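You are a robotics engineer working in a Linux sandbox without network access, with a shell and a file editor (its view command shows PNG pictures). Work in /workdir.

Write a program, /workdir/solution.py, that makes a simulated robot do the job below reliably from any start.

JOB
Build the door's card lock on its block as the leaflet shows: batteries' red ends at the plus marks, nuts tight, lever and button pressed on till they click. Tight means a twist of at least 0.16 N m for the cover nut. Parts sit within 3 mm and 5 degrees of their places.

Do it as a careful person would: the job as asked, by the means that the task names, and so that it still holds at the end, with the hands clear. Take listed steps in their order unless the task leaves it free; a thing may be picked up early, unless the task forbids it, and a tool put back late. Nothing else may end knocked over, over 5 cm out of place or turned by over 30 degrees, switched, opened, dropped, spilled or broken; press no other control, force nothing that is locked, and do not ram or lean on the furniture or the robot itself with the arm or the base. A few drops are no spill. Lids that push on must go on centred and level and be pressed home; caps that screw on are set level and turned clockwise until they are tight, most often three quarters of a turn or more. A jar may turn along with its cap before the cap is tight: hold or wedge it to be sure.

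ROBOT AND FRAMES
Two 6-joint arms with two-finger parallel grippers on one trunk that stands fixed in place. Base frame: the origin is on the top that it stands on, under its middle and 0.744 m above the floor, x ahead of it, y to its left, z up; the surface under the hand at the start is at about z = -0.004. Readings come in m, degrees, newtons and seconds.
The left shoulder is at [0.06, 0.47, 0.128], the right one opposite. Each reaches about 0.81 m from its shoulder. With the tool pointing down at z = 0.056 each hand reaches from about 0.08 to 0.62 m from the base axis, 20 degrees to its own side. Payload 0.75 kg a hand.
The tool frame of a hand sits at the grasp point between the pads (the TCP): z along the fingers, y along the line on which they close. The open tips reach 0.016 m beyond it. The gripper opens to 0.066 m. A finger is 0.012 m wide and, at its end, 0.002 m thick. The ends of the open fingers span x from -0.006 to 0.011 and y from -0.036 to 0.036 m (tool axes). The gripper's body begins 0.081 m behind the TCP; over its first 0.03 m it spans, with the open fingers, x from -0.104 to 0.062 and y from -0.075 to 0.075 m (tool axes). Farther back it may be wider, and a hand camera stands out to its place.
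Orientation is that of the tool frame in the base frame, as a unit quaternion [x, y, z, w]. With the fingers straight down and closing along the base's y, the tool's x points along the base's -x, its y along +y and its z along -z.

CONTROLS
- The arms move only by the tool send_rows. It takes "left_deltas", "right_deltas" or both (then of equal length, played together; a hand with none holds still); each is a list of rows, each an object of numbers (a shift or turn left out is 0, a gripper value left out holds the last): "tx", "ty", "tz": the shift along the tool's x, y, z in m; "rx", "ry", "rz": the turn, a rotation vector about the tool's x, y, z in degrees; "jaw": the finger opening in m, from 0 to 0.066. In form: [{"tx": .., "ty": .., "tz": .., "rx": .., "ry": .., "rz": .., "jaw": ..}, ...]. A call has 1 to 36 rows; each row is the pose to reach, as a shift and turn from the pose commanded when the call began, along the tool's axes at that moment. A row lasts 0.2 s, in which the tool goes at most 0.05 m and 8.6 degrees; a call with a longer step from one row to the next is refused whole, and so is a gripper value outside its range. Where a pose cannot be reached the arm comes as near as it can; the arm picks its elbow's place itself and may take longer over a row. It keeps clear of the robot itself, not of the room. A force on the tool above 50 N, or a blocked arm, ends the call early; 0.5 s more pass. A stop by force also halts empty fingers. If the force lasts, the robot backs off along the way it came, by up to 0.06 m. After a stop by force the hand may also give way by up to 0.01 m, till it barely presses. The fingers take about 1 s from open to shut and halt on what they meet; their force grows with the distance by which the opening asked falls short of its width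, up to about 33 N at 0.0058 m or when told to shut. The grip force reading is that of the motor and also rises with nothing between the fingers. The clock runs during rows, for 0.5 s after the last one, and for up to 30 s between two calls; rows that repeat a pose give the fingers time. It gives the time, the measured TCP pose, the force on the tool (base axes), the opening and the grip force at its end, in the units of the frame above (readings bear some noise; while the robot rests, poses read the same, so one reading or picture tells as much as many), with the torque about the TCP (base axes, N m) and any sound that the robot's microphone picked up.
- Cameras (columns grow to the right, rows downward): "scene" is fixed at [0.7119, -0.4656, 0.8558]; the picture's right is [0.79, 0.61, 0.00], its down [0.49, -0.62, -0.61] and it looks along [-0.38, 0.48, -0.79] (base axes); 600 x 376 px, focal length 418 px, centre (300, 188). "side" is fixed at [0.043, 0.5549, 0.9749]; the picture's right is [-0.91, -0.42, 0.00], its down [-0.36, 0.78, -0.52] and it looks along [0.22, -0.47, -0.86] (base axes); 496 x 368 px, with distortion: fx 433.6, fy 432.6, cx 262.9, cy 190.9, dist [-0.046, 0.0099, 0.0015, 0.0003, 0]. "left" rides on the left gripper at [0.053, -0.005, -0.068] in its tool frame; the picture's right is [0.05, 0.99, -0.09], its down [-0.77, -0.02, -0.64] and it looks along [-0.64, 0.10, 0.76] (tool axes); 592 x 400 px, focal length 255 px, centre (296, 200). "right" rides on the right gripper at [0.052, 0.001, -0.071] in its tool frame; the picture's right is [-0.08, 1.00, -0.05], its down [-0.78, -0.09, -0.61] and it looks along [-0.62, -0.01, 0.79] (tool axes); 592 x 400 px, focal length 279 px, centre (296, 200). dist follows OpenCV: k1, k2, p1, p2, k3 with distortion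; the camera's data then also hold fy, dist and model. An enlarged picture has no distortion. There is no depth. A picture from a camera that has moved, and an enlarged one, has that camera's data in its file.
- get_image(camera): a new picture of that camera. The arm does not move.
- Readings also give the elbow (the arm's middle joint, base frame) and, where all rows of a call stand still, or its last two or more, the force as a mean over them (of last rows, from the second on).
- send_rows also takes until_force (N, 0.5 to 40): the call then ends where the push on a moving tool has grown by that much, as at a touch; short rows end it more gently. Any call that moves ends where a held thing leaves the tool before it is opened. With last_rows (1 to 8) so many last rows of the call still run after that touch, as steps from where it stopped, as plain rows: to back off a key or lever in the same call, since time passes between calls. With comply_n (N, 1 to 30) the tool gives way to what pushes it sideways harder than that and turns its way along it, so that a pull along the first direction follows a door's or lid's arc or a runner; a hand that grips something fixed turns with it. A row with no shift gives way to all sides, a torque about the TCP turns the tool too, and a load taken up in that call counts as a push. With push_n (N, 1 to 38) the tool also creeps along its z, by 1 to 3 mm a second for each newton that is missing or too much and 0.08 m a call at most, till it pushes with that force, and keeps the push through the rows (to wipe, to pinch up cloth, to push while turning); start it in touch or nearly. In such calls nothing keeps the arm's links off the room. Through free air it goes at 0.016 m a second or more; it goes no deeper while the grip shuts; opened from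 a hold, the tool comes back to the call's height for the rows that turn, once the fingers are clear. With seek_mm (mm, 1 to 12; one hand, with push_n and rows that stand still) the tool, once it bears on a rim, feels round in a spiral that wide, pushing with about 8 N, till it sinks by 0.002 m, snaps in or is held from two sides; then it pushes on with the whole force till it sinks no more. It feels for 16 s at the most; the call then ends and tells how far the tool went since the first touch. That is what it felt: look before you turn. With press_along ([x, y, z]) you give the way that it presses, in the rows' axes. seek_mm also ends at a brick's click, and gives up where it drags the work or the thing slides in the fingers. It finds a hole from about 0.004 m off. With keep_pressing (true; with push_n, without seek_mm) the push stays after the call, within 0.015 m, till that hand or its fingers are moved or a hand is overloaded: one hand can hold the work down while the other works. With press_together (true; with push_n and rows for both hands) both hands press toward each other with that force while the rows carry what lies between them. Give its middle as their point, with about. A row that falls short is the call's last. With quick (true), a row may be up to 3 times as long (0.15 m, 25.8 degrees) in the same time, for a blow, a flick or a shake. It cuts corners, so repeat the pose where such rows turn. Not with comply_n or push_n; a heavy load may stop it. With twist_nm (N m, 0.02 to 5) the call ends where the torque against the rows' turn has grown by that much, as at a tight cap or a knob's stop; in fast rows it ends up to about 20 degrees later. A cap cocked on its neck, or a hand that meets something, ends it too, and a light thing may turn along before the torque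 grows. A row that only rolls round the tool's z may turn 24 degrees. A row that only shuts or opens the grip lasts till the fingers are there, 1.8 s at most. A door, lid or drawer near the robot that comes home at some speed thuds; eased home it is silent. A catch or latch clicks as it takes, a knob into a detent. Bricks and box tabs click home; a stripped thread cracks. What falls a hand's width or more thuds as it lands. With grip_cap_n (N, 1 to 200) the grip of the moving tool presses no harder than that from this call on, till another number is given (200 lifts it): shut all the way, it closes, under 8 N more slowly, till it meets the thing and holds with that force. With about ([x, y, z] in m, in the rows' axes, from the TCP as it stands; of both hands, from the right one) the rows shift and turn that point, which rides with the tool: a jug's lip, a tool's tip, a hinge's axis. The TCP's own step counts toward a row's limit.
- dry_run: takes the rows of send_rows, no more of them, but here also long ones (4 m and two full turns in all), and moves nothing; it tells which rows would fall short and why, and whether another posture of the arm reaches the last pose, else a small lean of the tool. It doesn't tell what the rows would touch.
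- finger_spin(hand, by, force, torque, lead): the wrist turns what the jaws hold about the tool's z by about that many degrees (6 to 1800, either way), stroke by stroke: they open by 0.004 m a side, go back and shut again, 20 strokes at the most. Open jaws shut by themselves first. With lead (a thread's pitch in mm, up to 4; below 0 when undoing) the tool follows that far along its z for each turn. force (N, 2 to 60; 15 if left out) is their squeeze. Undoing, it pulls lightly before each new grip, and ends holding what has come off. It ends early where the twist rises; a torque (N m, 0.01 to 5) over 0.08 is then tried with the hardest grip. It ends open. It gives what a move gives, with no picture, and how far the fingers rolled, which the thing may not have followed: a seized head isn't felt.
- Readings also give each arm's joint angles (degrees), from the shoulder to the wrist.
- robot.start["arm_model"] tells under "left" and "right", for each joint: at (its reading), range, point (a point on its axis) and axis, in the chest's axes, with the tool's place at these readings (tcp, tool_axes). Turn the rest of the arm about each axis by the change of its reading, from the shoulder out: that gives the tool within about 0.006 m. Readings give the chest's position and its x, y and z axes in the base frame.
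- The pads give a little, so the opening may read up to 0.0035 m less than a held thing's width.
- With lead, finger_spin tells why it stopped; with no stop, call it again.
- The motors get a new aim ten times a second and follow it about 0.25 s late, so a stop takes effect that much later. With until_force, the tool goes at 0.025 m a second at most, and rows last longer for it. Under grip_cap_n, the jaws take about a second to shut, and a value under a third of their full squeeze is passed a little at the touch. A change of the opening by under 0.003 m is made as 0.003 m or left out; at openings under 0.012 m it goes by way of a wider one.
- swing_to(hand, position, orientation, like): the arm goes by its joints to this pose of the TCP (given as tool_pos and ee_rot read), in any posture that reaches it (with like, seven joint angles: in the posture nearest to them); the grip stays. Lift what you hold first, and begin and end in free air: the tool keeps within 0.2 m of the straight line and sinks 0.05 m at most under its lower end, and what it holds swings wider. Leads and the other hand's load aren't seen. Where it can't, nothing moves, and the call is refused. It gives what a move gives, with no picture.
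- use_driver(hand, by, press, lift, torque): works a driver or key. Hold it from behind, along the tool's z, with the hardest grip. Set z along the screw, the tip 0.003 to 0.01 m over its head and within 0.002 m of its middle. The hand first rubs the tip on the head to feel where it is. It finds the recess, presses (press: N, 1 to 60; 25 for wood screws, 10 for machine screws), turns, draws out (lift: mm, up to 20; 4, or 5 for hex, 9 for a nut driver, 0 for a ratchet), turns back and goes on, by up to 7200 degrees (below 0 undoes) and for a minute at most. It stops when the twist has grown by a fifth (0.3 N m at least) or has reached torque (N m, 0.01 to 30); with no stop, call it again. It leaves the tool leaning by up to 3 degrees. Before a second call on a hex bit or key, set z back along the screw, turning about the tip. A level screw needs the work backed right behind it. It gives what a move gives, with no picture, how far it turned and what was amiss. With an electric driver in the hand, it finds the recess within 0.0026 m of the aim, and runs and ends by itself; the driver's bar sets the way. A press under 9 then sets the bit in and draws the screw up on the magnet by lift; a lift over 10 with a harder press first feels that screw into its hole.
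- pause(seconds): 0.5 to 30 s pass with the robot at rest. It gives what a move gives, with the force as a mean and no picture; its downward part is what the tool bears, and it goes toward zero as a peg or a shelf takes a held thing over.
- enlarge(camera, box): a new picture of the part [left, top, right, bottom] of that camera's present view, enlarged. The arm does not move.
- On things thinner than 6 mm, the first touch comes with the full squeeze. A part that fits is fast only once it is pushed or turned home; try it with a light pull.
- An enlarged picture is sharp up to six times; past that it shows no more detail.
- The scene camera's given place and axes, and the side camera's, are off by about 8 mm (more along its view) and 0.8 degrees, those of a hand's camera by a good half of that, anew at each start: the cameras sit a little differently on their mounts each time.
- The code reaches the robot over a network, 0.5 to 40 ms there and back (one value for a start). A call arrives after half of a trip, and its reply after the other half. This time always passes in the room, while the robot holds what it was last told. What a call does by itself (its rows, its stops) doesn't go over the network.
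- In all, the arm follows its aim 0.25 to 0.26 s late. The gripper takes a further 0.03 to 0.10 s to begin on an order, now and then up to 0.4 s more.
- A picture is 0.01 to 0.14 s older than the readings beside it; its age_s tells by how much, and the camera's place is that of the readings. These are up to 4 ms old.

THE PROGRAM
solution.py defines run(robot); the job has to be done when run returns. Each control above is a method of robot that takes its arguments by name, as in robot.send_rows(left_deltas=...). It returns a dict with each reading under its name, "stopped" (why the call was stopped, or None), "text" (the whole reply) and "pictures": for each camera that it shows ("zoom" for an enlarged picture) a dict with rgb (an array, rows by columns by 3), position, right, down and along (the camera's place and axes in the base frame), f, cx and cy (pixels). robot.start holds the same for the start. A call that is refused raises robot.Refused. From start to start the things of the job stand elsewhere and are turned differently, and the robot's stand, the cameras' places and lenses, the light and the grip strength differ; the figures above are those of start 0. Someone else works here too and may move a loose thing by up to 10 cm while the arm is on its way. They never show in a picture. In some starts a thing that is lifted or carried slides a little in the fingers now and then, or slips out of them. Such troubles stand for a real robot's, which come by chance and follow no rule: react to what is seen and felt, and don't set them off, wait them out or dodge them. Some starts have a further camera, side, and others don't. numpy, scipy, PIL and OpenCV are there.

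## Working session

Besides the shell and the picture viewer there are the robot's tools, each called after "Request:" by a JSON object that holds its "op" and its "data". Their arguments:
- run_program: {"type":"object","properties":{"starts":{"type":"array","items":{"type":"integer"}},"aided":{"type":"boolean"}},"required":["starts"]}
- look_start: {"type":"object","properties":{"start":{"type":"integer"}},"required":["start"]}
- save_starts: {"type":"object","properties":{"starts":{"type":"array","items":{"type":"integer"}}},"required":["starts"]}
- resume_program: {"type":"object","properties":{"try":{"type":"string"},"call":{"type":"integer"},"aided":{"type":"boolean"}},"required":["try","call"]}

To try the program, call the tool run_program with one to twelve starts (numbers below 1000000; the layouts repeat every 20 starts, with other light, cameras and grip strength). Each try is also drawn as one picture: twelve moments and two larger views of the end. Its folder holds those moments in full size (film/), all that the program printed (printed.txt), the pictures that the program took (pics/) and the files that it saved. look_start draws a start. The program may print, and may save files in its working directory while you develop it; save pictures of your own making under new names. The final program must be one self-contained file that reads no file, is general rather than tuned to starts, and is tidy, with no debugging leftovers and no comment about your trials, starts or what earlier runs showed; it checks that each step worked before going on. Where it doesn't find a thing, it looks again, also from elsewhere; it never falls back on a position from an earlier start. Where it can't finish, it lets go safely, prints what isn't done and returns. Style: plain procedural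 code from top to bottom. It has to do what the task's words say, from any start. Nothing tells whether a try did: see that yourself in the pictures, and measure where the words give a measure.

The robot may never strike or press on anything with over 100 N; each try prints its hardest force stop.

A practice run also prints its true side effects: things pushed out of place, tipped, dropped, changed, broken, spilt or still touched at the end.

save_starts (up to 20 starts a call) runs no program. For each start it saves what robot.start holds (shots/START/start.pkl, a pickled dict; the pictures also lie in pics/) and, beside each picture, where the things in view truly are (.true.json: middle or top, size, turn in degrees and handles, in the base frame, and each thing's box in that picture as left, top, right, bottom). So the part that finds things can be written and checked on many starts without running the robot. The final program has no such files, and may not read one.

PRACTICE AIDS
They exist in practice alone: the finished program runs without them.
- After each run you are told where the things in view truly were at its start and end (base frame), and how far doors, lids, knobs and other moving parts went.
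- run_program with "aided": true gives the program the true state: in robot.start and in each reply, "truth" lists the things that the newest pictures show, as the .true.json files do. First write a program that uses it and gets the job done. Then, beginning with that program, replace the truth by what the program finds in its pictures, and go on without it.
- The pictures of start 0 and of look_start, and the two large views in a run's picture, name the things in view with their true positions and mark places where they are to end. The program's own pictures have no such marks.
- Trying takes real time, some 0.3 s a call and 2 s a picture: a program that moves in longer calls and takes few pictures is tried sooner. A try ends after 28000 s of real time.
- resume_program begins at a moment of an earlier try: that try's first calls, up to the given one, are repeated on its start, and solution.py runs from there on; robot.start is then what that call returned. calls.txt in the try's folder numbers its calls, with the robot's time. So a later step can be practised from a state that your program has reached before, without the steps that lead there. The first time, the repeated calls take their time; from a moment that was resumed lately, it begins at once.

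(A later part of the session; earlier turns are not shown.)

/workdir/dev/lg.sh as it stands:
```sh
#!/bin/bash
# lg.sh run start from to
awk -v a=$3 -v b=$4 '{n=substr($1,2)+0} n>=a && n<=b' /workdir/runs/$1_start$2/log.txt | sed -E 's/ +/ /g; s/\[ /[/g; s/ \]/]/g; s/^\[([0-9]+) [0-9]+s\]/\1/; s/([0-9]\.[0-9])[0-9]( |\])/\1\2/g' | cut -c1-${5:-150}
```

View /workdir/v/a.png

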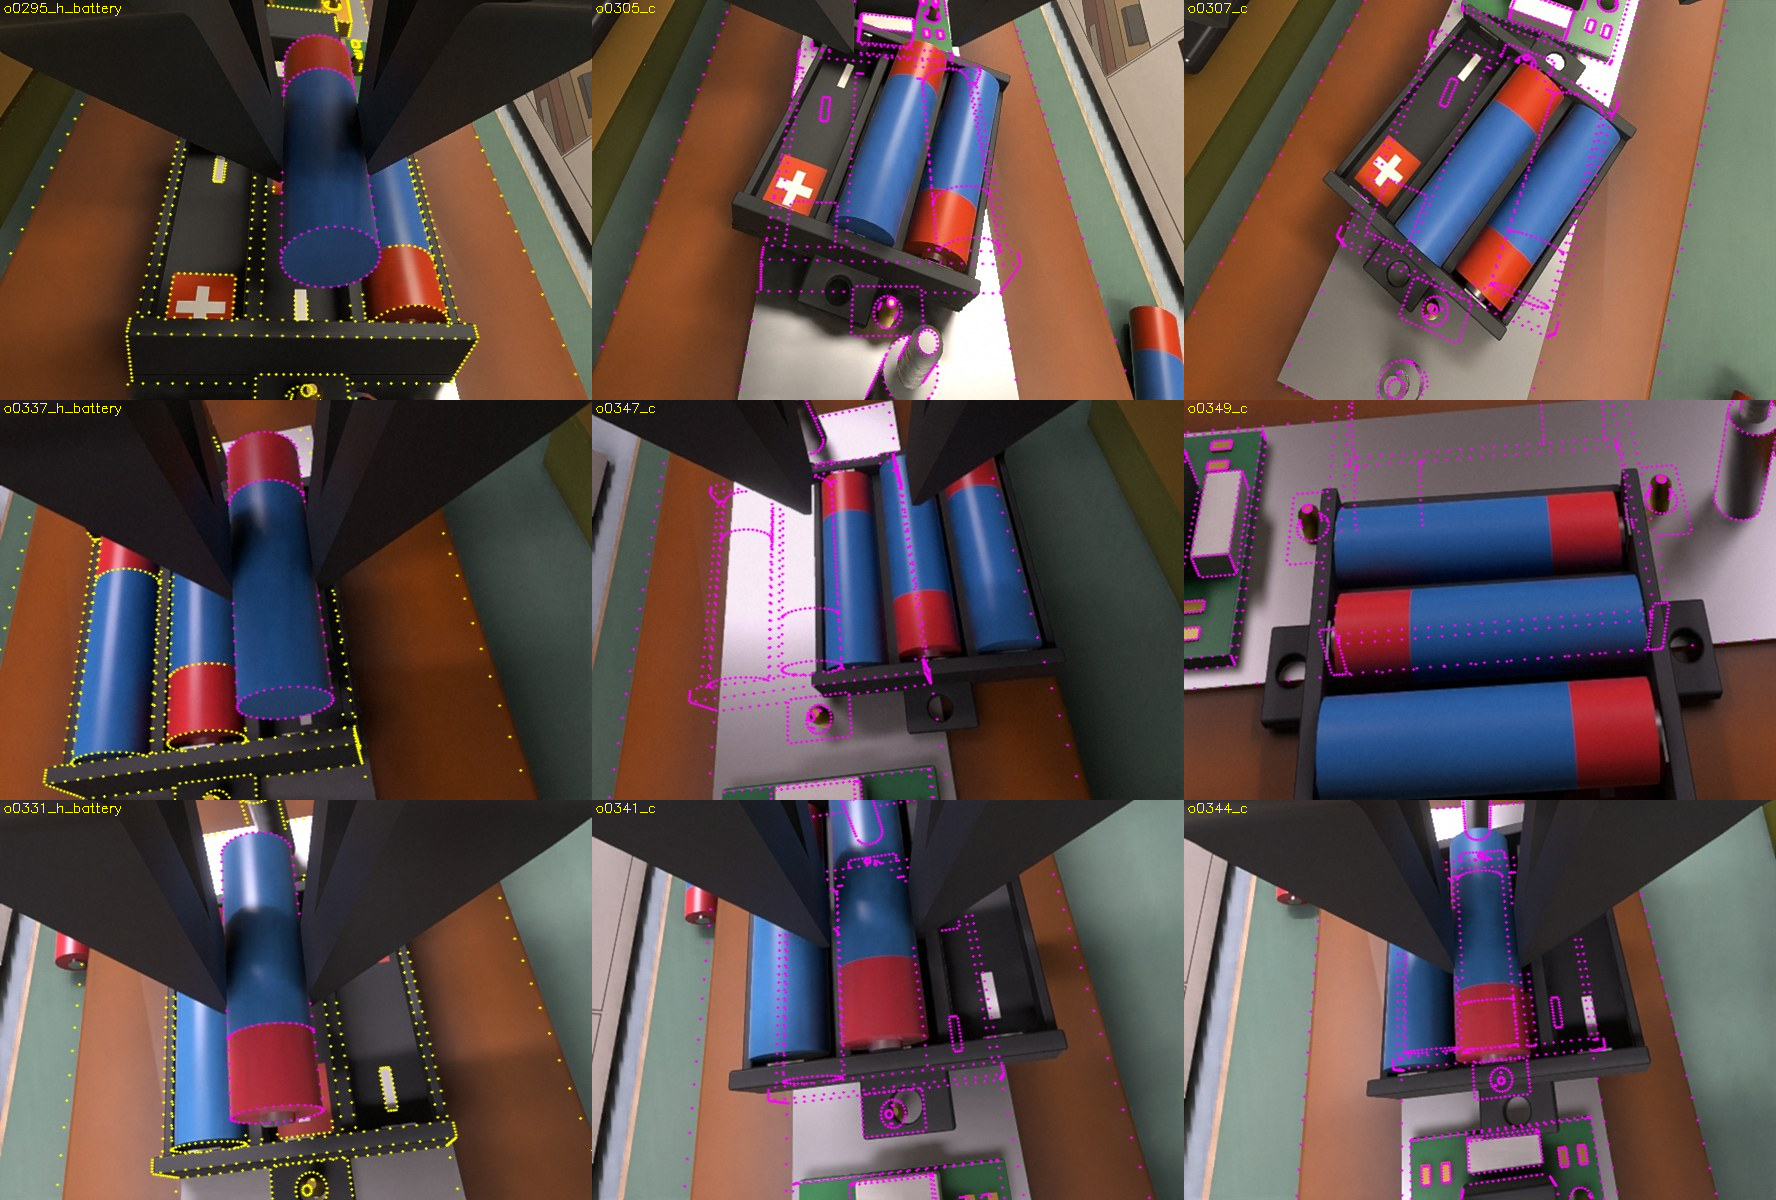

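```bash
cd /workdir && grep -h FOUND runs/038_start8[056]/log.txt | cut -c1-700; dev/lg.sh 038 80 187 197 170; echo; dev/lg.sh 038 85 203 213 170; echo;  dev/lg.sh 038 86 686 708 170; ls runs/038_start80 | grep circuit | head -3;  ls runs/038_start85 | grep circuit | head -3; ls runs/038_start86 | grep button | head -4
```

```text
[62 109s] FOUND 8 views cpu 22 spindle 1.00 [419 309  38] t0; cassette 0.52 [389 459   7] t19; bush 0.71 [445 383  10] t1; wheel 0.73 [464 348   9] t0; motor 0.64 [322 251  14] t0; circuit 0.53 [209 405  13] t1; holder 0.57 [ 237 -249   12] t1; battery 0.41 [ 322 -137   11] t0; battery 0.63 [ 497 -229   11] t0; battery 0.65 [200 -32  11] t0; cover 0.73 [272  44  26] t0; nut 0.42 [ 318 -193   12] t0; nut 0.46 [ 329 -370    4] t125; lever 0.43 [165 268  16] t20; button 0.39 [ 384 -371    4] t0
[202 387s] FOUND 1 views cpu 1 circuit 0.56 [207 405  13] t1
[217 419s] FOUND 1 views cpu 1 circuit 0.57 [208 405  13] t1
[235 466s] FOUND 1 views cpu 1 circuit 0.63 [208 405  13] t0
[62 111s] FOUND 8 views cpu 28 spindle 1.00 [449 343  36] t0; cassette 0.69 [401 469   8] t1; bush 0.70 [ 295 -183    8] t1; wheel 0.63 [352 347   7] t1; motor 0.59 [443 384  12] t1; circuit 0.57 [206 477  11] t0; holder 0.47 [ 243 -264   10] t1; battery 0.58 [ 216 -102    9] t0; battery 0.42 [ 475 -152    9] t0; battery 0.37 [ 225 -188    9] t1; cover 0.89 [234 121  24] t0; nut 0.35 [ 268 -107   10] t1; nut 0.23 [477 435  10] t1; lever 0.49 [185 352  11] t27; button 0.33 [ 315 -255   13] t1
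[104 206s] FOUND 1 views cpu 0 cassette 0.62 [322 413   8] t1
[225 425s] FOUND 3 views cpu 1 circuit 0.53 [206 478  11] t0
[251 506s] FOUND 3 views cpu 1 circuit 0.43 [205 479  11] t0
[319 678s] FOUND 17 views cpu 8 circuit NONE
[65 116s] FOUND 8 views cpu 24 spindle 1.00 [433 245  40] t0; cassette 0.49 [496 382  12] t1; bush 0.65 [419 390  13] t0; wheel 0.61 [157  44  12] t1; motor 0.60 [275 219  17] t1; circuit 0.47 [331 359  14] t1; holder 0.57 [ 361 -416    9] t9; battery 0.42 [ 290 -264   13] t0; battery 0.53 [ 490 -319    2] t0; battery 0.63 [ 137 -177   13] t1; cover 0.76 [221  18  30] t1; nut 0.31 [ 196 -224   15] t0; nut 0.27 [ 144 -302   15] t1; lever 0.42 [193 312  21] t13; button 0.48 [ 243 -393    8] t79
[123 249s] FOUND 1 views cpu 0 bush 0.86 [373 352  13] t3
[703 1306s] FOUND 1 views cpu 0 button 0.40 [ 244 -393    8] t78
[738 1414s] FOUND 3 views cpu 2 button 0.23 [ 245 -392    8] t79
187 lock share 0.44/0.4 trim [-0.1 -1.1 -0.2 -0.0 -0.0 0.1]
187 SEATED motor share 0.70/0.6 score 0.7 off [0.2 0.0 0.0 0. 0.0 0.0] False
187 STEP 5 circuit cpu 41
187 plan circuit left w 22.0 tilt -8 direct q [11. -27. 157. 13. 44. 109.] cpu 0.2
188 travel left err [0.0 0.7 -0.3 0.0 -0.0 0.0] q [12. -35. 151. 11. 58. 112.] took 7
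189 measure circuit True share 0.7 moved [-1.5 -0.2 0.9 -0.5 -0.3 -0.0] tilt 0.1 rest 1.6
190 glide err [-0.2 -0.1 0.5 -0.1 0.2 0.0] F [0.8 -0.7 4.1] z 46.4
191 measure circuit True share 0.7 moved [0.2 -0.2 0.1 0. 0. 0.0] tilt 0.1 rest 1.7
192 reply send_rows {} None left hand out of reach, approached as far as the arm can: row 4 (row 4: the arm would meet the robot's body; short by 0.006 m and 0.0 degrees)
192 glide err [-0.0 -0.6 11.1 0.1 0.0 0.0] F [2.1 1.1 3.8] z 39.8
193 reply send_rows {} None left hand out of reach, approached as far as the arm can: row 4 (row 4: the arm would meet the robot's body; short by 0.004 m and 0.0 degrees)
193 glide err [-1.0 -0.4 10.5 0.2 0.2 0.0] F [-0.1 -0.7 1.7] z 39.3
194 reply send_rows {} None left hand out of reach, approached as far as the arm can: row 6 (row 6: the arm would meet the robot's body; short by 0.004 m and 0.0 degrees)
194 glide err [-1.3 -0.7 11.4 -0.0 0.3 -0.1] F [0. -0.4 4.] z 40.2
195 reply send_rows {} None left hand out of reach, approached as far as the arm can: row 6 (row 6: the arm would meet the robot's body; short by 0.005 m and 0.0 degrees)
195 glide err [-1.2 -0.7 11.2 -0. 0.3 -0.1] F [-0.5 -0.9 3.6] z 40.0
196 TROUBLE the circuit is not in the fingers as it should be ['do_step', 'bring', 'take_hold', 'check_grip']

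203 lock share 0.67/0.6 trim [0.0 0.1 0.3 -0.0 -0.0 0.0]
203 SEATED motor share 0.73/0.7 score 0.7 off [0.0 0.5 0.0 -0.1 0.1 0.3] False
203 STEP 5 circuit cpu 48
203 plan circuit left w 22.0 tilt 8 direct q [8. -30. 160. -13. 48. 70.] cpu 0.2
204 travel left err [2.4 -0.4 2.1 -0.3 -0.5 0.3] q [8. -38. 153. -11. 62. 67.] took 7
205 measure circuit True share 0.6 moved [0.5 0.9 0.9 0.0 -0.4 -0.1] tilt 0.0 rest 1.3
206 reply send_rows {} None left hand out of reach, approached as far as the arm can: row 4 (row 4: the arm would meet the robot's body; short by 0.011 m and 0.0 degrees)
206 glide err [1.3 -1.2 27.0 -0.4 0.1 0.3] F [-0.5 -1.2 3.8] z 70.8
207 measure circuit True share 0.6 moved [-0.3 -0.0 0.2 0.0 0. -0.0] tilt 0.0 rest 1.6
208 reply send_rows {} None left hand out of reach, approached as far as the arm can: row 7 (row 7: the arm would meet the robot's body; short by 0.005 m and 0.0 degrees)
208 glide err [1.1 1.1 43.0 -0.1 0.8 0.3] F [-0.6 -0.6 3.3] z 70.6
209 reply send_rows {} None left hand out of reach, approached as far as the arm can: row 10 (row 10: the arm would meet the robot's body; short by 0.007 m and 0.0 degree
209 glide err [-0.2 -0.0 44.5 -0.0 1.2 0.3] F [2. -0.4 4.1] z 72.1
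210 reply send_rows {} None left hand out of reach, approached as far as the arm can: row 10 (row 10: the arm would meet the robot's body; short by 0.006 m and 0.0 degree
210 glide err [-0.9 -0.2 46.2 0.0 1.1 0.1] F [3.8 -2. 1.7] z 73.8
211 reply send_rows {} None left hand out of reach, approached as far as the arm can: row 10 (row 10: the arm would meet the robot's body; short by 0.005 m and 0.0 degree
211 glide err [-1.6 -0.1 45.7 0.3 1.6 0.3] F [4.1 0. 1.9] z 73.3
212 TROUBLE the circuit is not in the fingers as it should be ['do_step', 'bring', 'take_hold', 'check_grip']

686 glide err [1.0 0.8 -0.4 -0.0 -0.2 0.1] F [-9.3 10.8 -4.5] z 151.7
687 lock share 0.56/0.5 trim [-0.3 0.0 -0.0 0.0 0.0 0.1]
687 SEATED lever share 0.30/0.4 score 0.3 off [-0.2 -1.2 1.2 2.3 -0.9 -0.3] True
687 STEP 14 button cpu 80
687 plan button right w 26.000000000000004 tilt -32 direct q [-23. 3. 151. 47. 65. -158.] cpu 0.3
688 travel left err [-0.8 -1.8 0.9 -0.0 0.0 -0.2] q [13. -24. 116. 1. 90. -6.] took 9
689 travel right err [0.0 -0.7 -1.2 -0.3 -0.0 0.2] q [-23. -8. 149. 42. 74. -148.] took 5
690 measure button True share 0.4 moved [0.9 -1.6 1.1 -0.2 -0.0 -0.6] tilt 79.1 rest 0.9
691 reply send_rows {} None right hand out of reach, approached as far as the arm can: row 5 (row 5: the arm would meet the robot's body; short by 0.005 m and 0.0 degrees
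691 glide err [-0.2 0.5 5.4 0.2 -0.1 0.1] F [1.1 -0.2 3.7] z 47.5
692 measure button True share 0.4 moved [-0.2 -0.5 -0.0 -0.6 -0.0 -0.4] tilt 78.5 rest 0.9
693 reply send_rows {} None right hand out of reach, approached as far as the arm can: row 3 (row 3: the arm would meet the robot's body; short by 0.005 m and 0.0 degrees
693 glide err [0.0 1.1 26.7 0.9 -0.0 0.2] F [0.8 -0.7 3.5] z 47.0
694 reply send_rows {} None right hand out of reach, approached as far as the arm can: row 6 (row 6: the arm would meet the robot's body; short by 0.005 m and 0.0 degrees
694 glide err [-1.3 1.5 28.0 0.9 -0.0 0.6] F [-0.9 -0.7 2.7] z 48.4
695 reply send_rows {} None right hand out of reach, approached as far as the arm can: row 7 (row 7: the arm would meet the robot's body; short by 0.004 m and 0.0 degrees
695 glide err [-1.1 1.7 28.5 0.9 -0.3 0.8] F [1.1 0.3 4.1] z 48.9
696 reply send_rows {} None right hand out of reach, approached as far as the arm can: row 7 (row 7: the arm would meet the robot's body; short by 0.004 m and 0.0 degrees
696 glide err [-0.9 1.3 30. 0.9 -0.4 0.7] F [0.9 -0.5 3.3] z 50.3
697 TROUBLE the button is not in the fingers as it should be ['do_step', 'bring', 'take_hold', 'check_grip']
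700 feel err [25.7 -5.6 25.4 3.2 -2.3 -0.9] F [0.8 0.3 -5.8] z 120.5
700 STEP 14 button cpu 82
701 travel right err [58.1 24.6 14.5 9.4 1.9 11.1] q [12. -12. 98. 10. 105. -1.] took 7
703 FOUND 1 views cpu 0 button 0.4 [244 -393 8] t78
703 plan button right w 26.000000000000004 tilt -32 direct q [-22. 2. 151. 47. 63. -157.] cpu 0.3
705 travel right err [-19.3 7.7 11.2 -0.4 2.6 1.2] q [-20. -15. 150. 40. 76. -141.] took 10
706 measure button True share 0.4 moved [0.1 -2.0 1.5 2. 0.0 0.4] tilt 79.8 rest 0.9
707 TROUBLE a move was refused (row 4 steps farther than a row can; nothing moved) ['do_step', 'bring', 'take_hold', 'glide', 'follow', 'drive', 'send']
o0189_m_circuit.jpg
o0191_m_circuit.jpg
o0204_m_circuit.jpg
o0205_m_circuit.jpg
o0207_m_circuit.jpg
o0228_m_circuit.jpg
o0690_m_button.jpg
o0692_m_button.jpg
o0706_m_button.jpg
o0711_m_button.jpg
```

```bash
cd /workdir && cat src/h_find.py
```

```text
# ---------------------------------------------------------------- finding the loose parts

SURVEY = ((0.14, 0.25, -10, 0), (0.25, 0.25, 3, 0), (0.37, 0.25, 12, 0), (0.51, 0.25, 25, 0),
          (0.32, 0.42, 12, -50), (0.2, 0.1, 22, -75), (0.42, 0.08, 30, -50), (0.5, 0.45, 20, 0))


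def survey_pose(arm, spot, slant, yaw):
    """The tool's pose that has a spot in the middle of the camera's free half, looking along a heading at a slant from straight down."""
    facing = turn(EZ, yaw) @ turn(EY, -slant - 19) @ frame(np.column_stack([EY, EX, -EZ]), (0, 0, 0))
    return shift(spot) @ facing @ shift(0, 0.107, -0.312) @ inverse(arm['mount'])


def squared(kind, pose):
    """The same pose, with a round part's free turn chosen so that its y axis lies level."""
    if kind == 'battery':
        side = unit(np.cross(EZ, pose[:3, 0]))
        upright = np.column_stack([pose[:3, 0], side, np.cross(pose[:3, 0], side)])
        return frame(upright, middle_of(kind, pose)) @ shift(-np.array(PARTS[kind]['middle']) * MM)
    if PARTS[kind]['period'] == 0 and pose[2, 2] < 0.98:
        return pose @ turn(EZ, wrap(heading(pose[2, :2]), 180))
    return pose


def nearest_turn(kind, pose, like):
    """Of the poses that look the same as this one, that which is nearest to another."""
    period, apart = PARTS[kind]['period'], heading((inverse(pose) @ like)[:2, 0])
    return pose @ turn(EZ, period * round(apart / period) if period else apart)


def postures(work, kind, spot):
    """The poses in which a part can rest with its middle over a spot."""
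    part, turns = PARTS[kind], []
    for rest, period in [(np.eye(4), part['period'])] + [(turn(EX, by), 360) for by in part.get('tips', ())]:
        turns += [turn(EZ, yaw) @ rest for yaw in np.arange(0, period or 1, np.clip(0.25 / part['body']['radius'], 3, 15))]
    inside = on_board(work, spot + np.array([0 * EX, EX, EY]) * MM)
    if -part['body']['radius'] - 10 * MM < inside[0] < 12 * MM:
        edge = np.cross(np.r_[inside[1:] - inside[0], 0], EZ)
        turns += [turn(edge, by) @ rest for by in part.get('overhangs', ()) for rest in turns if rest[2, 2] > 0.999]
    return [rested(work, kind, shift(spot) @ rest @ shift(-np.array(part['middle']) * MM)) for rest in turns]


def screens_for(work, arm, spot, skip):
    """What may hide a spot from the hand's camera, with poses in the camera's frame."""
    camera = camera_at(arm)
    sight = np.linspace(spot, camera[:3, 3], 12)
    near = [(body, pose) for body, pose in obstacles(work, skip)
            if body is not BOARD and body is not TABLE and outside(carry(inverse(pose), sight), body).min() < 0.07]
    return [finger_screen(arm)] + [(body, inverse(camera) @ pose, 0.0) for body, pose in near]


def settled(work, kind, pose):
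    """The pose in which a part comes to rest from about this one, or None if it would fall far over."""
    points, middle = carry(pose, PARTS[kind]['body']['points']), middle_of(kind, pose)
    ground = np.full(len(points), work['board'][2, 3] + TABLE_TOP * MM)
    for body, place in ((BOARD, work['board']), (BLOCK, work['block']), (FIXTURES, work['board']))[:2 if kind == 'spindle' else 3]:
        for planes in body['planes']:
            top = place[2, 3] + planes[planes[:, 2].argmax(), 3]
            over = outside(carry(inverse(place), points), {'planes': planes[None, planes[:, 2] == 0]}) < 0
            ground = np.where(over & (points[:, 2] > top - 6 * MM), np.maximum(ground, top), ground)
    levers = np.c_[np.ones(len(points)), points[:, :2] - middle[:2]]
    lowest = linprog([1, 0, 0], -levers / MM, (points[:, 2] - ground) / MM, bounds=[(-0.01, 0.01), (-0.2, 0.2), (-0.2, 0.2)])
    if not lowest.success or np.abs(lowest.x[1:]).max() > 0.199:
        return None
    rise, slope_x, slope_y = lowest.x
    return shift(middle + rise * EZ) @ lean(EZ, np.array([-slope_x, -slope_y, 1])) @ shift(-middle) @ pose


def hue_at(picture, pixels):
    """The names of the hues at some pixels; 'glare' where the picture is burnt out."""
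    hues, tones = (sample(picture[key], pixels[None])[0] for key in ('hues', 'tones'))
    nearest = np.linalg.norm(hues[:, None] - np.array(list(HUES.values())), axis=2).argmin(1)
    return np.where(tones.min(1) > 0.6 * picture['tones'][::8, ::8].max(), 'glare', np.array(list(HUES))[nearest])


def paint_share(picture, kind, seen):
    """How well a part at this pose (camera frame) has its colours, from 0 to 1."""
    names = [(hue_at(picture, project(picture, carry(seen, points))), hue) for hue, points in PAINT[kind]]
    return np.mean([min(1.5 * np.mean(found == hue) + 0.9 * np.mean(found == 'glare'), 1) for found, hue in names])


def socket_share(picture, kind, seen):
    """How well the end that faces the camera bears out which way round a part with a blind hole is, from 0 to 1."""
    facing = seen[:3, 2] @ unit(seen[:3, 3])
    if 'socket' not in PARTS[kind] or abs(facing) < 0.25:
        return 1.0
    size, height = PARTS[kind]['socket']
    circle = ring(0, 0, size, 0 if facing > 0 else height)[:, :3]
    inner, outer = sample(picture['tones'], project(picture, carry(seen, [circle * (by, by, 1) for by in (0.55, 1.6)]))).sum(2)
    hole = np.clip((np.mean(inner < 0.6 * outer) - 0.6) / 0.25, 0, 1)
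    return hole if facing > 0 else 1 - hole


def likeness(picture, kind, seen, screens):
    """A score up to 1 for how well a picture shows a part's edges, colours and ends at this pose (camera frame)."""
    looks = min(paint_share(picture, kind, seen), socket_share(picture, kind, seen))
    return support(picture, PARTS[kind]['body'], seen, screens) * (0.4 + 0.6 * looks)


def fit_loose(picture, kind, pose, camera, screens, reach, tilt):
    """Fits a part that rests at about this pose (base frame), give or take a tilt.  Gives its pose and a score up to 1."""
    body, seen = PARTS[kind]['body'], inverse(camera) @ pose
    seen = fit([picture], body, seen, screens, reach, stiffness(10, 1.5, 15, tilt, camera[2, :3], seen[:3, :3] @ body['middle']))[0]
    return squared(kind, camera @ seen), likeness(picture, kind, seen, screens)


def look_for(work, picture, camera, kind, spot, radius, screens):
    """The best fit of a part within a radius of a spot, rather upright than tipped: its pose and score."""
    poses, eye = postures(work, kind, spot), inverse(camera)
    ground = eye @ shift(middle_of(kind, poses[0]))
    cell = max(0.8 * MM, PARTS[kind]['body']['radius'] / 60, ground[2, 3] / picture['f'], radius / 40)
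    by_tilt, fits = {}, []
    for match, pose in search(picture, PARTS[kind]['body'], [eye @ pose for pose in poses], ground, radius, cell, screens, None):
        by_tilt.setdefault(round(angle(pose[:3, 2], eye[:3, 2])), []).append((match, pose))
    for tries in by_tilt.values():
        for _, pose in sorted(tries[:10], key=lambda t: -t[0] * (0.4 + 0.6 * paint_share(picture, kind, t[1])))[:3]:
            fits.append(fit_loose(picture, kind, rested(work, kind, camera @ pose), camera, screens, max(3 * MM, 2 * cell), 5))
    return max(fits, key=lambda f: f[1] * (1 if f[0][2, 2] > 0.7 else 0.88), default=(None, 0))


def at_height(eye, points, height):
    """Where the sight lines to some points pass a height."""
    return eye + (points - eye) * (height - eye[2]) / (points[..., 2:] - eye[2])


def behind(eye, points, body, pose, margin):
    return hidden(carry(inverse(pose), points), carry(inverse(pose), eye), body, margin)


def new_view(work, arm, picture):
    """A picture with those of its edges that nothing known accounts for, as points on the board's plane with their grain."""
    camera, field = camera_at(arm), grain(picture['tones'], np.ones((1, 1)))
    rows, columns = 2 * np.array(np.nonzero(np.linalg.norm(field[::2, ::2], axis=2) > 0.4))
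    sights = np.c_[(np.c_[columns, rows] - picture['centre']) / picture['f'], np.ones(len(rows))]
    eye, fingers = camera[:3, 3], (finger_screen(arm)[0], tool_at(arm))
    points = at_height(eye, carry(camera, sights), work['board'][2, 3] + BOARD_TOP * MM)
    stray = (np.abs(points[:, :2] - (0.36, 0)) < (0.33, 0.6)).all(1)
    stray &= (on_board(work, points) > 7 * MM) | ~behind(eye, points, BOARD, work['board'], 4 * MM)
    cramped = (np.abs(rows / len(field) - 0.5) > 0.42) | (np.abs(sights[:, 0]) > 0.85) | behind(eye, points, *fingers, 7 * MM)
    view = {'picture': picture, 'arm': dict(arm), 'eye': eye, 'points': points, 'stray': stray, 'sightings': [], 'tried': {},
            'grain': field[rows, columns] @ (1, 1j), 'worth': np.where(cramped, 0.25, 1)}
    for body, pose in [fingers] + obstacles(work)[2:]:
        account_for(view, body, pose, (12 if body is ROBOT_FEET else 2 if body is fingers[0] else 5) * MM)
    return view


def account_for(view, body, pose, margin):
    stray = view['stray']
    stray[stray] = ~behind(view['eye'], view['points'][stray], body, pose, margin)


def busiest(view, tried):
    """The untried point round which stray edges crowd the most in more than one direction, and how much they do."""
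    points, grains, worth = (view[key][view['stray']] for key in ('points', 'grain', 'worth'))
    if len(points) < 8:
        return 0, None
    near = cKDTree(points[::4]).sparse_distance_matrix(cKDTree(points), 14 * MM, output_type='coo_matrix').astype(bool).tocsr()
    crowd = (near @ np.abs(grains) - np.abs(near @ grains)) * worth[::4]
    for point in tried:
        crowd *= np.linalg.norm(points[::4] - point, axis=1) > 22 * MM
    return crowd.max(), points[::4][crowd.argmax()]


def identify(work, view, point, kinds):
    """Which of these kinds of part is seen towards a point on the board's plane: its score, kind and pose."""
    picture, camera, best = view['picture'], camera_at(view['arm']), (0, None, None)
    points, grains = view['points'][view['stray']], view['grain'][view['stray']]
    near = np.linalg.norm(points - point, axis=1) < 24 * MM
    hues = hue_at(picture, project(picture, carry(inverse(camera), point + dots(range(-30, 31, 3), range(-30, 31, 3), 0))))
    screens = screens_for(work, view['arm'], point, ())
    for kind in kinds:
        body, hue = PARTS[kind]['body'], PAINT[kind][0][0]
        if (hues == hue).sum() >= 2 or hue == 'plain':
            spot = at_height(view['eye'], point, point[2] + PARTS[kind]['middle'][2] * MM)
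            pose, score = look_for(work, picture, camera, kind, spot, body['radius'], screens)
            if score > 0.1 and np.linalg.norm((middle_of(kind, pose) - spot)[:2]) > 5 * MM:
                again = look_for(work, picture, camera, kind, middle_of(kind, pose), 10 * MM, screens)
                pose, score = max((pose, score), again, key=lambda f: f[1])
            if score > best[0]:
                own = behind(view['eye'], points, body, pose, 4 * MM)
                crowd = np.abs(grains[own]).sum() - abs(grains[own].sum())
                best = max(best, (score * min(own[near].mean() / 0.8, 1) * min(crowd / 30, 1), kind, pose), key=lambda b: b[0])
    return best


def missing(work):
    return [item for item in work['items'] if item['pose'] is None]


def book(work, views, sighting, strictness=1.0):
    """Takes a sighting for a missing part, if it is good enough and its place is not taken.  Says whether it did."""
    score, kind, pose = sighting
    item = next((item for item in missing(work) if item['kind'] == kind), None)
    solid = [(body, place) for body, place in obstacles(work)[2:] if body is not FIXTURES or kind != 'spindle']
    if item is None or score < strictness * SURE[kind] or clearance(body_of(item), pose, solid, 0) < -4 * MM:
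        return False
    item['pose'], item['measured'] = pose, 0
    for view in views:
        account_for(view, body_of(item), pose, 7 * MM)
    return True


def look_by_stand(work, view):
    """The best fit of the spindle in its stand or beside it: its pose and score."""
    spots = carry(work['board'], dots((0, -21, 21), (0, -21, 21), 0) + np.r_[SPINDLE_STAND, 0] * MM)
    camera, screens = camera_at(view['arm']), screens_for(work, view['arm'], spots[0], ())
    fits = [look_for(work, view['picture'], camera, 'spindle', spot, (12 if beside else 4) * MM, screens) for beside, spot in enumerate(spots)]
    return max(fits, key=lambda f: f[1])


def study_views(work, views, strictness):
    """Books the missing parts that these views show.  The small plain ones, which a bit of another part may mimic, come last."""
    if any(item['kind'] == 'spindle' for item in missing(work)):
        pose, score = max((look_by_stand(work, view) for view in views if not view['tried']), key=lambda f: f[1], default=(None, 0))
        book(work, views, (score, 'spindle', pose))
    for small in (False, True):
        while kinds := sorted({item['kind'] for item in missing(work) if (item['kind'] in ('spindle', 'nut', 'button')) == small}):
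            (crowd, point), view = max(((busiest(view, view['tried'].setdefault(small, [])), view) for view in views), key=lambda pair: pair[0][0])
            if crowd < 10:
                break
            view['tried'][small].append(point)
            view['sightings'].append(identify(work, view, point, kinds))
            book(work, views, view['sightings'][-1])
        for sighting in sorted((sighting for view in views for sighting in view['sightings']), key=lambda sighting: -sighting[0]):
            book(work, views, sighting, strictness)


def reachable_view(arm, spot):
    """A survey pose for a spot that this arm reaches, or None."""
    poses = (survey_pose(arm, spot, slant, yaw * arm['side']) for yaw in (0, -45, -90, 45) for slant in (5, 15, -8, 28))
    return next((pose for pose in poses if joint_room(joints_for(arm, pose)) > 5), None)


def find_parts(work, last_seen=None):
    """Looks over the table till no part is missing, beginning where one was last seen."""
    stops = [(arm, np.array([x, y * arm['side'], 0]), slant, yaw * arm['side'])
             for some in (SURVEY[:4], SURVEY[4:]) for arm in work['arms'].values() for x, y, slant, yaw in some]
    if last_seen is not None:
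        stops.sort(key=lambda stop: np.linalg.norm(stop[1] - last_seen) + (stop[1][1] * last_seen[1] < 0))
    stops = [(arm, survey_pose(arm, *rest)) for arm, *rest in stops]
    if last_seen is not None:
        stops.insert(0, (stops[0][0], reachable_view(stops[0][0], last_seen * (1, 1, 0))))
    views = []
    for count, (arm, pose) in enumerate(stops, 1):
        if pose is None or joint_room(joints_for(arm, pose)) < 0:
            continue
        take_turn(work, arm)
        arm['jaw'] = OPEN
        travel(work, arm, pose)
        views.append(new_view(work, arm, panorama(arm)))
        if last_seen is not None or count >= 8:
            study_views(work, views, 0.7 if count > 2 else 0.85)
        if not missing(work):
            return
    study_views(work, views, 0.5)


def look_from_elsewhere(work, arm, spot):
    """Moves the hand to where it sees a spot from near by, and from another side than now."""
    things, eye, options = obstacles(work), camera_at(arm)[:3, 3], []
    for pose in (view_pose(arm, spot, yaw, tilt, 0, 0.18) for yaw in range(0, 360, 30) for tilt in (-30, -15, 0)):
        if angle((pose @ arm['mount'])[:3, 3] - spot, eye - spot) > 15:
            effort = strain(arm, pose, 0) + np.abs(joints_for(arm, pose) - arm['q']).max() / 60
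            options.append((effort, functools.partial(squeeze, lifted(pose, -12 * MM), OPEN, things), pose))
    pose = cheapest(options)[1]
    if pose is None:
        raise Trouble('there is no place to look from')
    take_turn(work, arm)
    arm['jaw'] = OPEN
    travel(work, arm, pose)


def measure(work, arm, item):
    """Looks at a loose part from where the hand is and updates its pose.  Says whether it is there."""
    kind, camera = item['kind'], camera_at(arm)
    spot = middle_of(kind, item['pose'])
    picture, screens = snap(arm, around(carry(item['pose'], body_of(item)['points']), 12 * MM)), screens_for(work, arm, spot, [item])
    fits = [fit_loose(picture, kind, item['pose'], camera, screens, 2.5 * MM, 3)]
    if fits[0][1] < 0.9 * item['measured'] or not item['measured']:
        fits.append(look_for(work, picture, camera, kind, spot, 15 * MM, screens))
    if 'socket' in PARTS[kind]:
        flipped = [pose @ shift(0, 0, PARTS[kind]['socket'][1] * MM) @ turn(EY, 180) for pose, score in fits if score]
        fits += [fit_loose(picture, kind, rested(work, kind, pose), camera, screens, 2.5 * MM, 3) for pose in flipped]
    pose, score = max(fits, key=lambda f: f[1] and f[1] * (0.8 if angle(f[0][:3, 2], item['pose'][:3, 2]) > 120 else 1))
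    twins = [fit_loose(picture, kind, pose @ turn(EZ, by), camera, screens, 2.5 * MM, 3) for by in PARTS[kind].get('twins', ())]
    pose, score = max([(pose, score)] + [twin for twin in twins if twin[1] > score + 0.05 * item['measured']], key=lambda f: f[1])
    if score < 0.7 * SURE[kind]:
        return False
    at_rest = settled(work, kind, pose)
    if at_rest is not None:
        at_rest, rest_score = fit_loose(picture, kind, at_rest, camera, screens, 2.5 * MM, 0.15)
        pose = at_rest if rest_score > 0.8 * score else pose
    item['pose'], item['measured'] = squared(kind, nearest_turn(kind, pose, item['pose'])), score
    return True
```

```bash
cd /workdir && dev/lg.sh 038 87 319 324 170; echo; dev/lg.sh 038 96 278 283 170; cat dev/rp.py dev/pl.py dev/x6.py; grep -h "out of reach" runs/03[0-8]_*/log.txt | sed -E 's/.*\(row [0-9]+: ([^;]*);.*/\1/' | sort | uniq -c; grep -l "out of reach" runs/03[0-8]_*/log.txt
```

```text
319 feel err [0.1 0.3 -1.0 -0.2 0.0 -0.1] F [0.7 0.3 -5.8] z 95.3
320 glide err [-0.5 -0.4 -1.1 -0.2 0.1 -0.1] F [0.9 1.2 -5.6] z 118.2
321 lock share 0.53/0.5 trim [-0.0 0.5 -0.0 -0.0 -0.0 0.0]
321 SEATED battery share 0.53/0.5 score 0.4 off [0.6 0.1 -0.1 0. 0.0 0.3] False
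321 STEP 9 battery cpu 76
321 plan battery right w 14.0 tilt 8 direct q [86. 16. 111. 3. 43. -0.] cpu 0.2
321 TROUBLE there is no clear way for the hand ['do_step', 'bring', 'take_hold', 'travel']
323 feel err [0.4 0.7 0.5 0.0 0.2 -0.] F [-10.6 -11.8 -5.2] z 163.8
323 STEP 9 battery cpu 77
323 plan battery right w 14.0 tilt 8 direct q [86. 17. 111. 3. 43. 0.] cpu 0.2
323 TROUBLE there is no clear way for the hand ['do_step', 'bring', 'take_hold', 'travel']
323 STEP 9 battery cpu 78
323 plan battery right w 14.0 tilt 8 direct q [86. 17. 111. 3. 43. 0.] cpu 0.2
323 TROUBLE there is no clear way for the hand ['do_step', 'bring', 'take_hold', 'travel']
323 STEP 9 battery cpu 79
323 plan battery right w 14.0 tilt 8 direct q [86. 17. 111. 3. 43. 0.] cpu 0.2
323 TROUBLE there is no clear way for the hand ['do_step', 'bring', 'take_hold', 'travel']
324 travel right err [0.5 1.1 1.2 0.0 -0.0 -0.0] q [12. -24. 117. 2. 87. -5.] took 8
324 END cpu 80

278 feel err [0.2 0.2 0.2 -0.0 -0.0 -0.2] F [0.9 0. -5.2] z 97.7
279 glide err [-0.4 -0.2 0.0 -0.1 0.1 0.1] F [1.5 1.4 -5.] z 120.5
280 lock share 0.55/0.5 trim [0.0 0.7 -0.4 -0.1 0.0 0.3]
280 SEATED battery share 0.41/0.6 score 0.5 off [0.6 -0.5 -0.2 -0. -0.4 0.1] False
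280 STEP 8 battery cpu 67
280 plan battery right w 14.0 tilt -24 direct q [14. 53. 50. 23. 89. 54.] cpu 0.4
280 TROUBLE there is no clear way for the hand ['do_step', 'bring', 'take_hold', 'travel']
282 feel err [0.6 0.1 -2.1 -0. 0.1 -0.0] F [-7.8 -8. -4.] z 163.7
282 STEP 8 battery cpu 69
282 plan battery right w 14.0 tilt -24 direct q [14. 53. 48. 23. 89. 54.] cpu 0.3
282 TROUBLE there is no clear way for the hand ['do_step', 'bring', 'take_hold', 'travel']
282 STEP 8 battery cpu 70
282 plan battery right w 14.0 tilt -24 direct q [14. 53. 48. 23. 89. 54.] cpu 0.3
282 TROUBLE there is no clear way for the hand ['do_step', 'bring', 'take_hold', 'travel']
282 STEP 8 battery cpu 72
282 plan battery right w 14.0 tilt -24 direct q [14. 53. 48. 23. 89. 54.] cpu 0.3
282 TROUBLE there is no clear way for the hand ['do_step', 'bring', 'take_hold', 'travel']
283 travel right err [0.1 0.6 0.9 -0.0 -0.1 -0.2] q [13. -24. 116. 2. 84. -9.] took 10
283 END cpu 74
exec(open('/workdir/dev/base.py').read())
from PIL import Image
def snaps(d):
    out={}
    with open(d+'/snaps.pkl','rb') as f:
        while True:
            try: s=pickle.load(f); out[s['call']]=s
            except EOFError: return out
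def relink(work):
    for i in work['items']:
        if i['step']: i['step']=next(s for s in STEPS if s['kind']==i['kind'] and np.allclose(s['seat'][:2,3],i['step']['seat'][:2,3],atol=0.003))
    return work
def load_snap(d,call,S=None):
    """work, arm, picture; snap() is replaced so that it gives that picture"""
    import copy
    s=copy.deepcopy((S or snaps(d))[call]); files=sorted(glob.glob(d+'/pics/*.png'),key=lambda f:int(f.split('/')[-1].split('_')[0]))
    files=[f for f in files if not f.split('/')[-1].startswith('000_')]
    pic=prepare(dict(rgb=np.array(Image.open(files[s['npic']-1]).convert('RGB')),f=s['f'],cx=s['centre'][0]+.5,cy=s['centre'][1]+.5))
    globals()['snap']=lambda *a,**k: pic
    return relink(s['work']),s['work']['arms'][s['arm']],pic
def mmdeg(g): return np.r_[g[:3]*1000,np.degrees(g[3:])]
def collect(dirs,kind,tags='mhc'):
    """[pictures, pose (camera frame, after the program's own fit), screens, info]"""
    out=[]
    for d in dirs:
        S=snaps(d); calls=sorted(S)
        for f in sorted(glob.glob(d+f'/o*_[{tags}]_{kind}.jpg')):
            n=f.split('/')[-1]; call,tag=int(n[1:5]),n[6]
            if call not in S or call==calls[-1]: continue
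            work,arm,pic=load_snap(d,call,S); eye=inverse(camera_at(arm))
            if tag=='h':
                try: measure_held(arm,pic)
                except Trouble: continue
                out.append([[pic],inverse(arm['mount'])@arm['held']['pose'],[finger_screen(arm)],dict(name=d[-7:]+n,arm=arm,tag=tag)])
            else:
                c=[i for i in work['items'] if i['kind']==kind and i['pose'] is not None]
                if not c: continue
                item=min(c,key=lambda i:np.linalg.norm(i['pose'][:3,3]-tool_at(arm)[:3,3]))
                if measure(work,arm,item): out.append([[pic],eye@item['pose'],screens_for(work,arm,item['pose'][:3,3],[item]),dict(name=d[-7:]+n,arm=arm,tag=tag,work=work)])
    return out
def survey_views(d,n=0):
    """work (as after that survey), list of (arm, picture, record)"""
    f=sorted(glob.glob(d+'/views_*.pkl'),key=lambda f:int(f.split('_')[-1][:-4]))[n]; call=int(f.split('_')[-1][:-4])
    st=min(glob.glob(d+'/state_*.pkl'),key=lambda f:abs(int(f.split('_')[-2])-call)); work=relink(pickle.load(open(st,'rb'))); out=[]
    for v in pickle.load(open(f,'rb')):
        arm=dict(work['arms'][v['arm']],q=v['q'],trim=np.eye(4),opening=OPEN)
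        out.append((arm,prepare(dict(rgb=cv2.imread(d+'/'+v['file'])[...,::-1],f=v['f'],cx=v['centre'][0]+.5,cy=v['centre'][1]+.5)),v))
    return work,out
exec(open('/workdir/dev/rp.py').read())
import time,sys,copy
def start_state(d):
    f=sorted(glob.glob(d+'/state_*_0.pkl'),key=lambda f:int(f.split('_')[-2]))[-1]
    return relink(pickle.load(open(f,'rb')))
def simulate(work,first=0,last=15,quiet=False):
    out=[]
    for n,step in enumerate(STEPS[:last]):
        items=[i for i in work['items'] if i['kind']==step['kind'] and i['step'] is None and i['pose'] is not None]
        if not items: out.append(step['kind']+':absent'); continue
        item=items[0]; goal=goal_of(work,step)
        if n>=first:
            s=step['kind'][:4]+':'
            for k in range(5):
                p=plan_move(work,item,goal)
                if p is None: s+='NONE%s'%(item['pose'][:2,3]*1000).round(); break
                arm,grip,hold,stop=p; c=best_move(work,item,item['pose'],stop)[0]
                s+='%s%.0f'%(arm['name'][0].upper(),c)+('e' if grip['width']>0.045 and item['kind']=='battery' else '')
                if stop is goal: break
                seat=best_seat(work,arm,item,stop,hold,grip['width'])[1]
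                item['pose']=rested(work,item['kind'],seat@lean(EZ,stop['pose'][:3,2]@seat[:3,:3]))
            out.append(s)
        item['pose'],item['step']=work['block']@step['seat'],step
    return out
if __name__=='__main__':
    for d in sys.argv[1:]:
        t=time.time(); print(d[-2:],' '.join(simulate(start_state(d))),'%.0fs'%(time.time()-t),flush=True)
@wrapfn('run')
def _(f,robot):
    try: f(Spy(robot))
    except Exception: log(traceback.format_exc()); print('CRASH')
    log('END cpu %.0f'%time.process_time())
      1 joint 5 at its end (1 is at the shoulder)
      1 joint 6 at its end (1 is at the shoulder)
      1 the arm is stretched
     35 the arm would meet the robot's body
runs/038_start80/log.txt
runs/038_start85/log.txt
runs/038_start86/log.txt
runs/038_start87/log.txt
```

```bash
cd /workdir && cat src/a_geom.py | sed -n 1,75p; grep -n "^def " src/b_shape.py src/c_fit.py src/f_look.py; sed -n '/^def clearance/,/^def /p;/^def outside/,/^def /p;/^def disc/,/^def /p' src/b_shape.py
```

```text
"""Builds the card lock on its block, step by step as the leaflet shows."""
import contextlib
import functools
import re

import cv2
import numpy as np
from scipy.optimize import least_squares, linprog
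from scipy.spatial import cKDTree
from scipy.spatial.transform import Rotation

MM = 0.001
EX, EY, EZ = np.eye(3)


# ---------------------------------------------------------------- geometry

def unit(v):
    return v / np.maximum(np.linalg.norm(v, axis=-1, keepdims=True), 1e-12)


def turn(axis, degrees):
    """The pose that turns by so many degrees about an axis through the origin."""
    T = np.eye(4)
    T[:3, :3] = cv2.Rodrigues(unit(np.asarray(axis, float)) * np.radians(degrees))[0]
    return T


def shift(x, y=None, z=None):
    T = np.eye(4)
    T[:3, 3] = x if y is None else (x, y, z)
    return T


def frame(rotation, position):
    T = np.eye(4)
    T[:3, :3], T[:3, 3] = rotation, position
    return T


def inverse(T):
    return frame(T[:3, :3].T, -T[:3, :3].T @ T[:3, 3])


def carry(T, points):
    return np.asarray(points) @ T[:3, :3].T + T[:3, 3]


def nudge(T, step):
    """T shifted by step[:3] and turned about its own origin by step[3:] (radians), both in the outer frame."""
    return frame(cv2.Rodrigues(np.asarray(step[3:], float))[0] @ T[:3, :3], T[:3, 3] + step[:3])


def gap(A, B):
    """The step that nudges pose A to pose B."""
    return np.r_[B[:3, 3] - A[:3, 3], Rotation.from_matrix(B[:3, :3] @ A[:3, :3].T).as_rotvec()]


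def angle(a, b):
    return np.degrees(np.arccos(np.clip(unit(a) @ unit(b), -1, 1)))


def heading(v):
    return np.degrees(np.arctan2(v[1], v[0]))


def wrap(degrees, period=360):
    return (degrees + period / 2) % period - period / 2


def lean(a, b):
    """The smallest turn that takes direction a to direction b."""
    axis = np.cross(a, b)
    return turn(axis if np.linalg.norm(axis) > 1e-9 else np.cross(a, [0.6, 0.8, 0.01]), angle(a, b))

src/b_shape.py:6:def edge_rows(points, along, normal_a, normal_b, radius):
src/b_shape.py:13:def line(a, b, normal_a, normal_b, radius=0.0):
src/b_shape.py:21:def rim(corners, z, face=EZ, radius=0.0, flat=False):
src/b_shape.py:30:def ring(x, y, size, z, face=EZ, radius=0.0, flat=False):
src/b_shape.py:37:def rectangle(x, y, length, width):
src/b_shape.py:41:def prism_planes(normals, reach, z0, z1):
src/b_shape.py:46:def box(x, y, length, width, z0, z1, radius=0.0, rims='top bottom sides'):
src/b_shape.py:60:def disc(x, y, size, z0, z1, radius=0.0, rims='top bottom'):
src/b_shape.py:72:def toothed(size, root, teeth, tip_share, foot_share, z):
src/b_shape.py:81:def wedge(foot, head, edges=range(12)):
src/b_shape.py:93:def mark(edges):
src/b_shape.py:97:def round_hole(x, y, size, z, face=EZ):
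src/b_shape.py:101:def band(size, z):
src/b_shape.py:108:def patch(x, y, length, width, z, face=EZ):
src/b_shape.py:112:def moved(piece, T):
src/b_shape.py:123:def shape(*pieces):
src/b_shape.py:135:def joined(placed):
src/b_shape.py:140:def outside(points, body):
src/b_shape.py:145:def clearance(body, pose, obstacles, enough=0.03):
src/b_shape.py:154:def hidden(points, eye, body, margin=0.0):
src/b_shape.py:165:def outline(body, eye):
src/c_fit.py:4:def prepare(picture):
src/c_fit.py:11:def project(picture, points):
src/c_fit.py:15:def sample(image, where):
src/c_fit.py:20:def seen_edges(body, pose, screens=()):
src/c_fit.py:29:def in_picture(picture, points, along, border=3):
src/c_fit.py:38:def find_steps(image, at, normal, reach):
src/c_fit.py:55:def match_edges(pictures, body, pose, screens, reach):
src/c_fit.py:73:def misfit(matches, pose, width):
src/c_fit.py:85:def stiffness(across, along, twist, tilt, axis=EZ, pivot=np.zeros(3)):
src/c_fit.py:97:def fit(pictures, body, pose, screens=(), reach=3 * MM, prior=None, expected=None):
src/c_fit.py:117:def fit_widely(picture, body, pose, screens, scatter, prior, count=8):
src/c_fit.py:126:def support(picture, body, pose, screens):
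src/c_fit.py:140:def flatten(picture, ground, half, cell):
src/c_fit.py:152:def grain(tones, covered):
src/c_fit.py:161:def cast(points, along, ground, cell):
src/c_fit.py:171:def match_grain(field, cells, pattern, n):
src/c_fit.py:184:def search(picture, body, poses, ground, radius, cell, screens=(), keep=4):
src/f_look.py:4:def camera_at(arm):
src/f_look.py:8:def view_pose(arm, spot, yaw, tilt, roll, far):
src/f_look.py:14:def snap(arm, points=None, most=6.0):
src/f_look.py:26:def side_by_side(left, right):
src/f_look.py:34:def panorama(arm):
src/f_look.py:41:def around(points, margin):
src/f_look.py:46:def finger_screen(arm):
src/f_look.py:50:def find_mount(arm):
src/f_look.py:63:def find_block(arm, picture, guess, radius, yaws):
src/f_look.py:71:def calibrate_arms(work):
def disc(x, y, size, z0, z1, radius=0.0, rims='top bottom'):
    rows = [line((x, y, z0 + radius), (x, y, z1 - radius), 0, 0, side * size / 2) for side in (1, -1)]
    if 'top' in rims:
        rows.append(ring(x, y, size - 2 * radius, z1 - radius, EZ, radius))
    if 'bottom' in rims:
        rows.append(ring(x, y, size - 2 * radius, z0 + radius, -EZ, radius))
    a = np.arange(12) * np.pi / 6
    sides = np.c_[np.cos(a), np.sin(a)]
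    return {'edges': np.vstack(rows), 'planes': prism_planes(sides, sides @ (x, y) + size * 0.483, z0, z1),
            'slack': 0.2 + 0.6 * radius}


def toothed(size, root, teeth, tip_share, foot_share, z):
def outside(points, body):
    """Roughly how far each point lies outside the body."""
    return (body['planes'][..., :3] @ points.T - body['planes'][..., 3:]).max(1).min(0)


def clearance(body, pose, obstacles, enough=0.03):
def clearance(body, pose, obstacles, enough=0.03):
    """Roughly the least distance from a body to obstacles (shape, pose), up to enough."""
    for other, place in obstacles:
        T = inverse(place) @ pose
        if np.linalg.norm(carry(T, body['middle']) - other['middle']) < body['radius'] + other['radius'] + enough:
            enough = min(enough, outside(carry(T, body['points']), other).min(), outside(carry(inverse(T), other['points']), body).min())
    return enough


def hidden(points, eye, body, margin=0.0):
```

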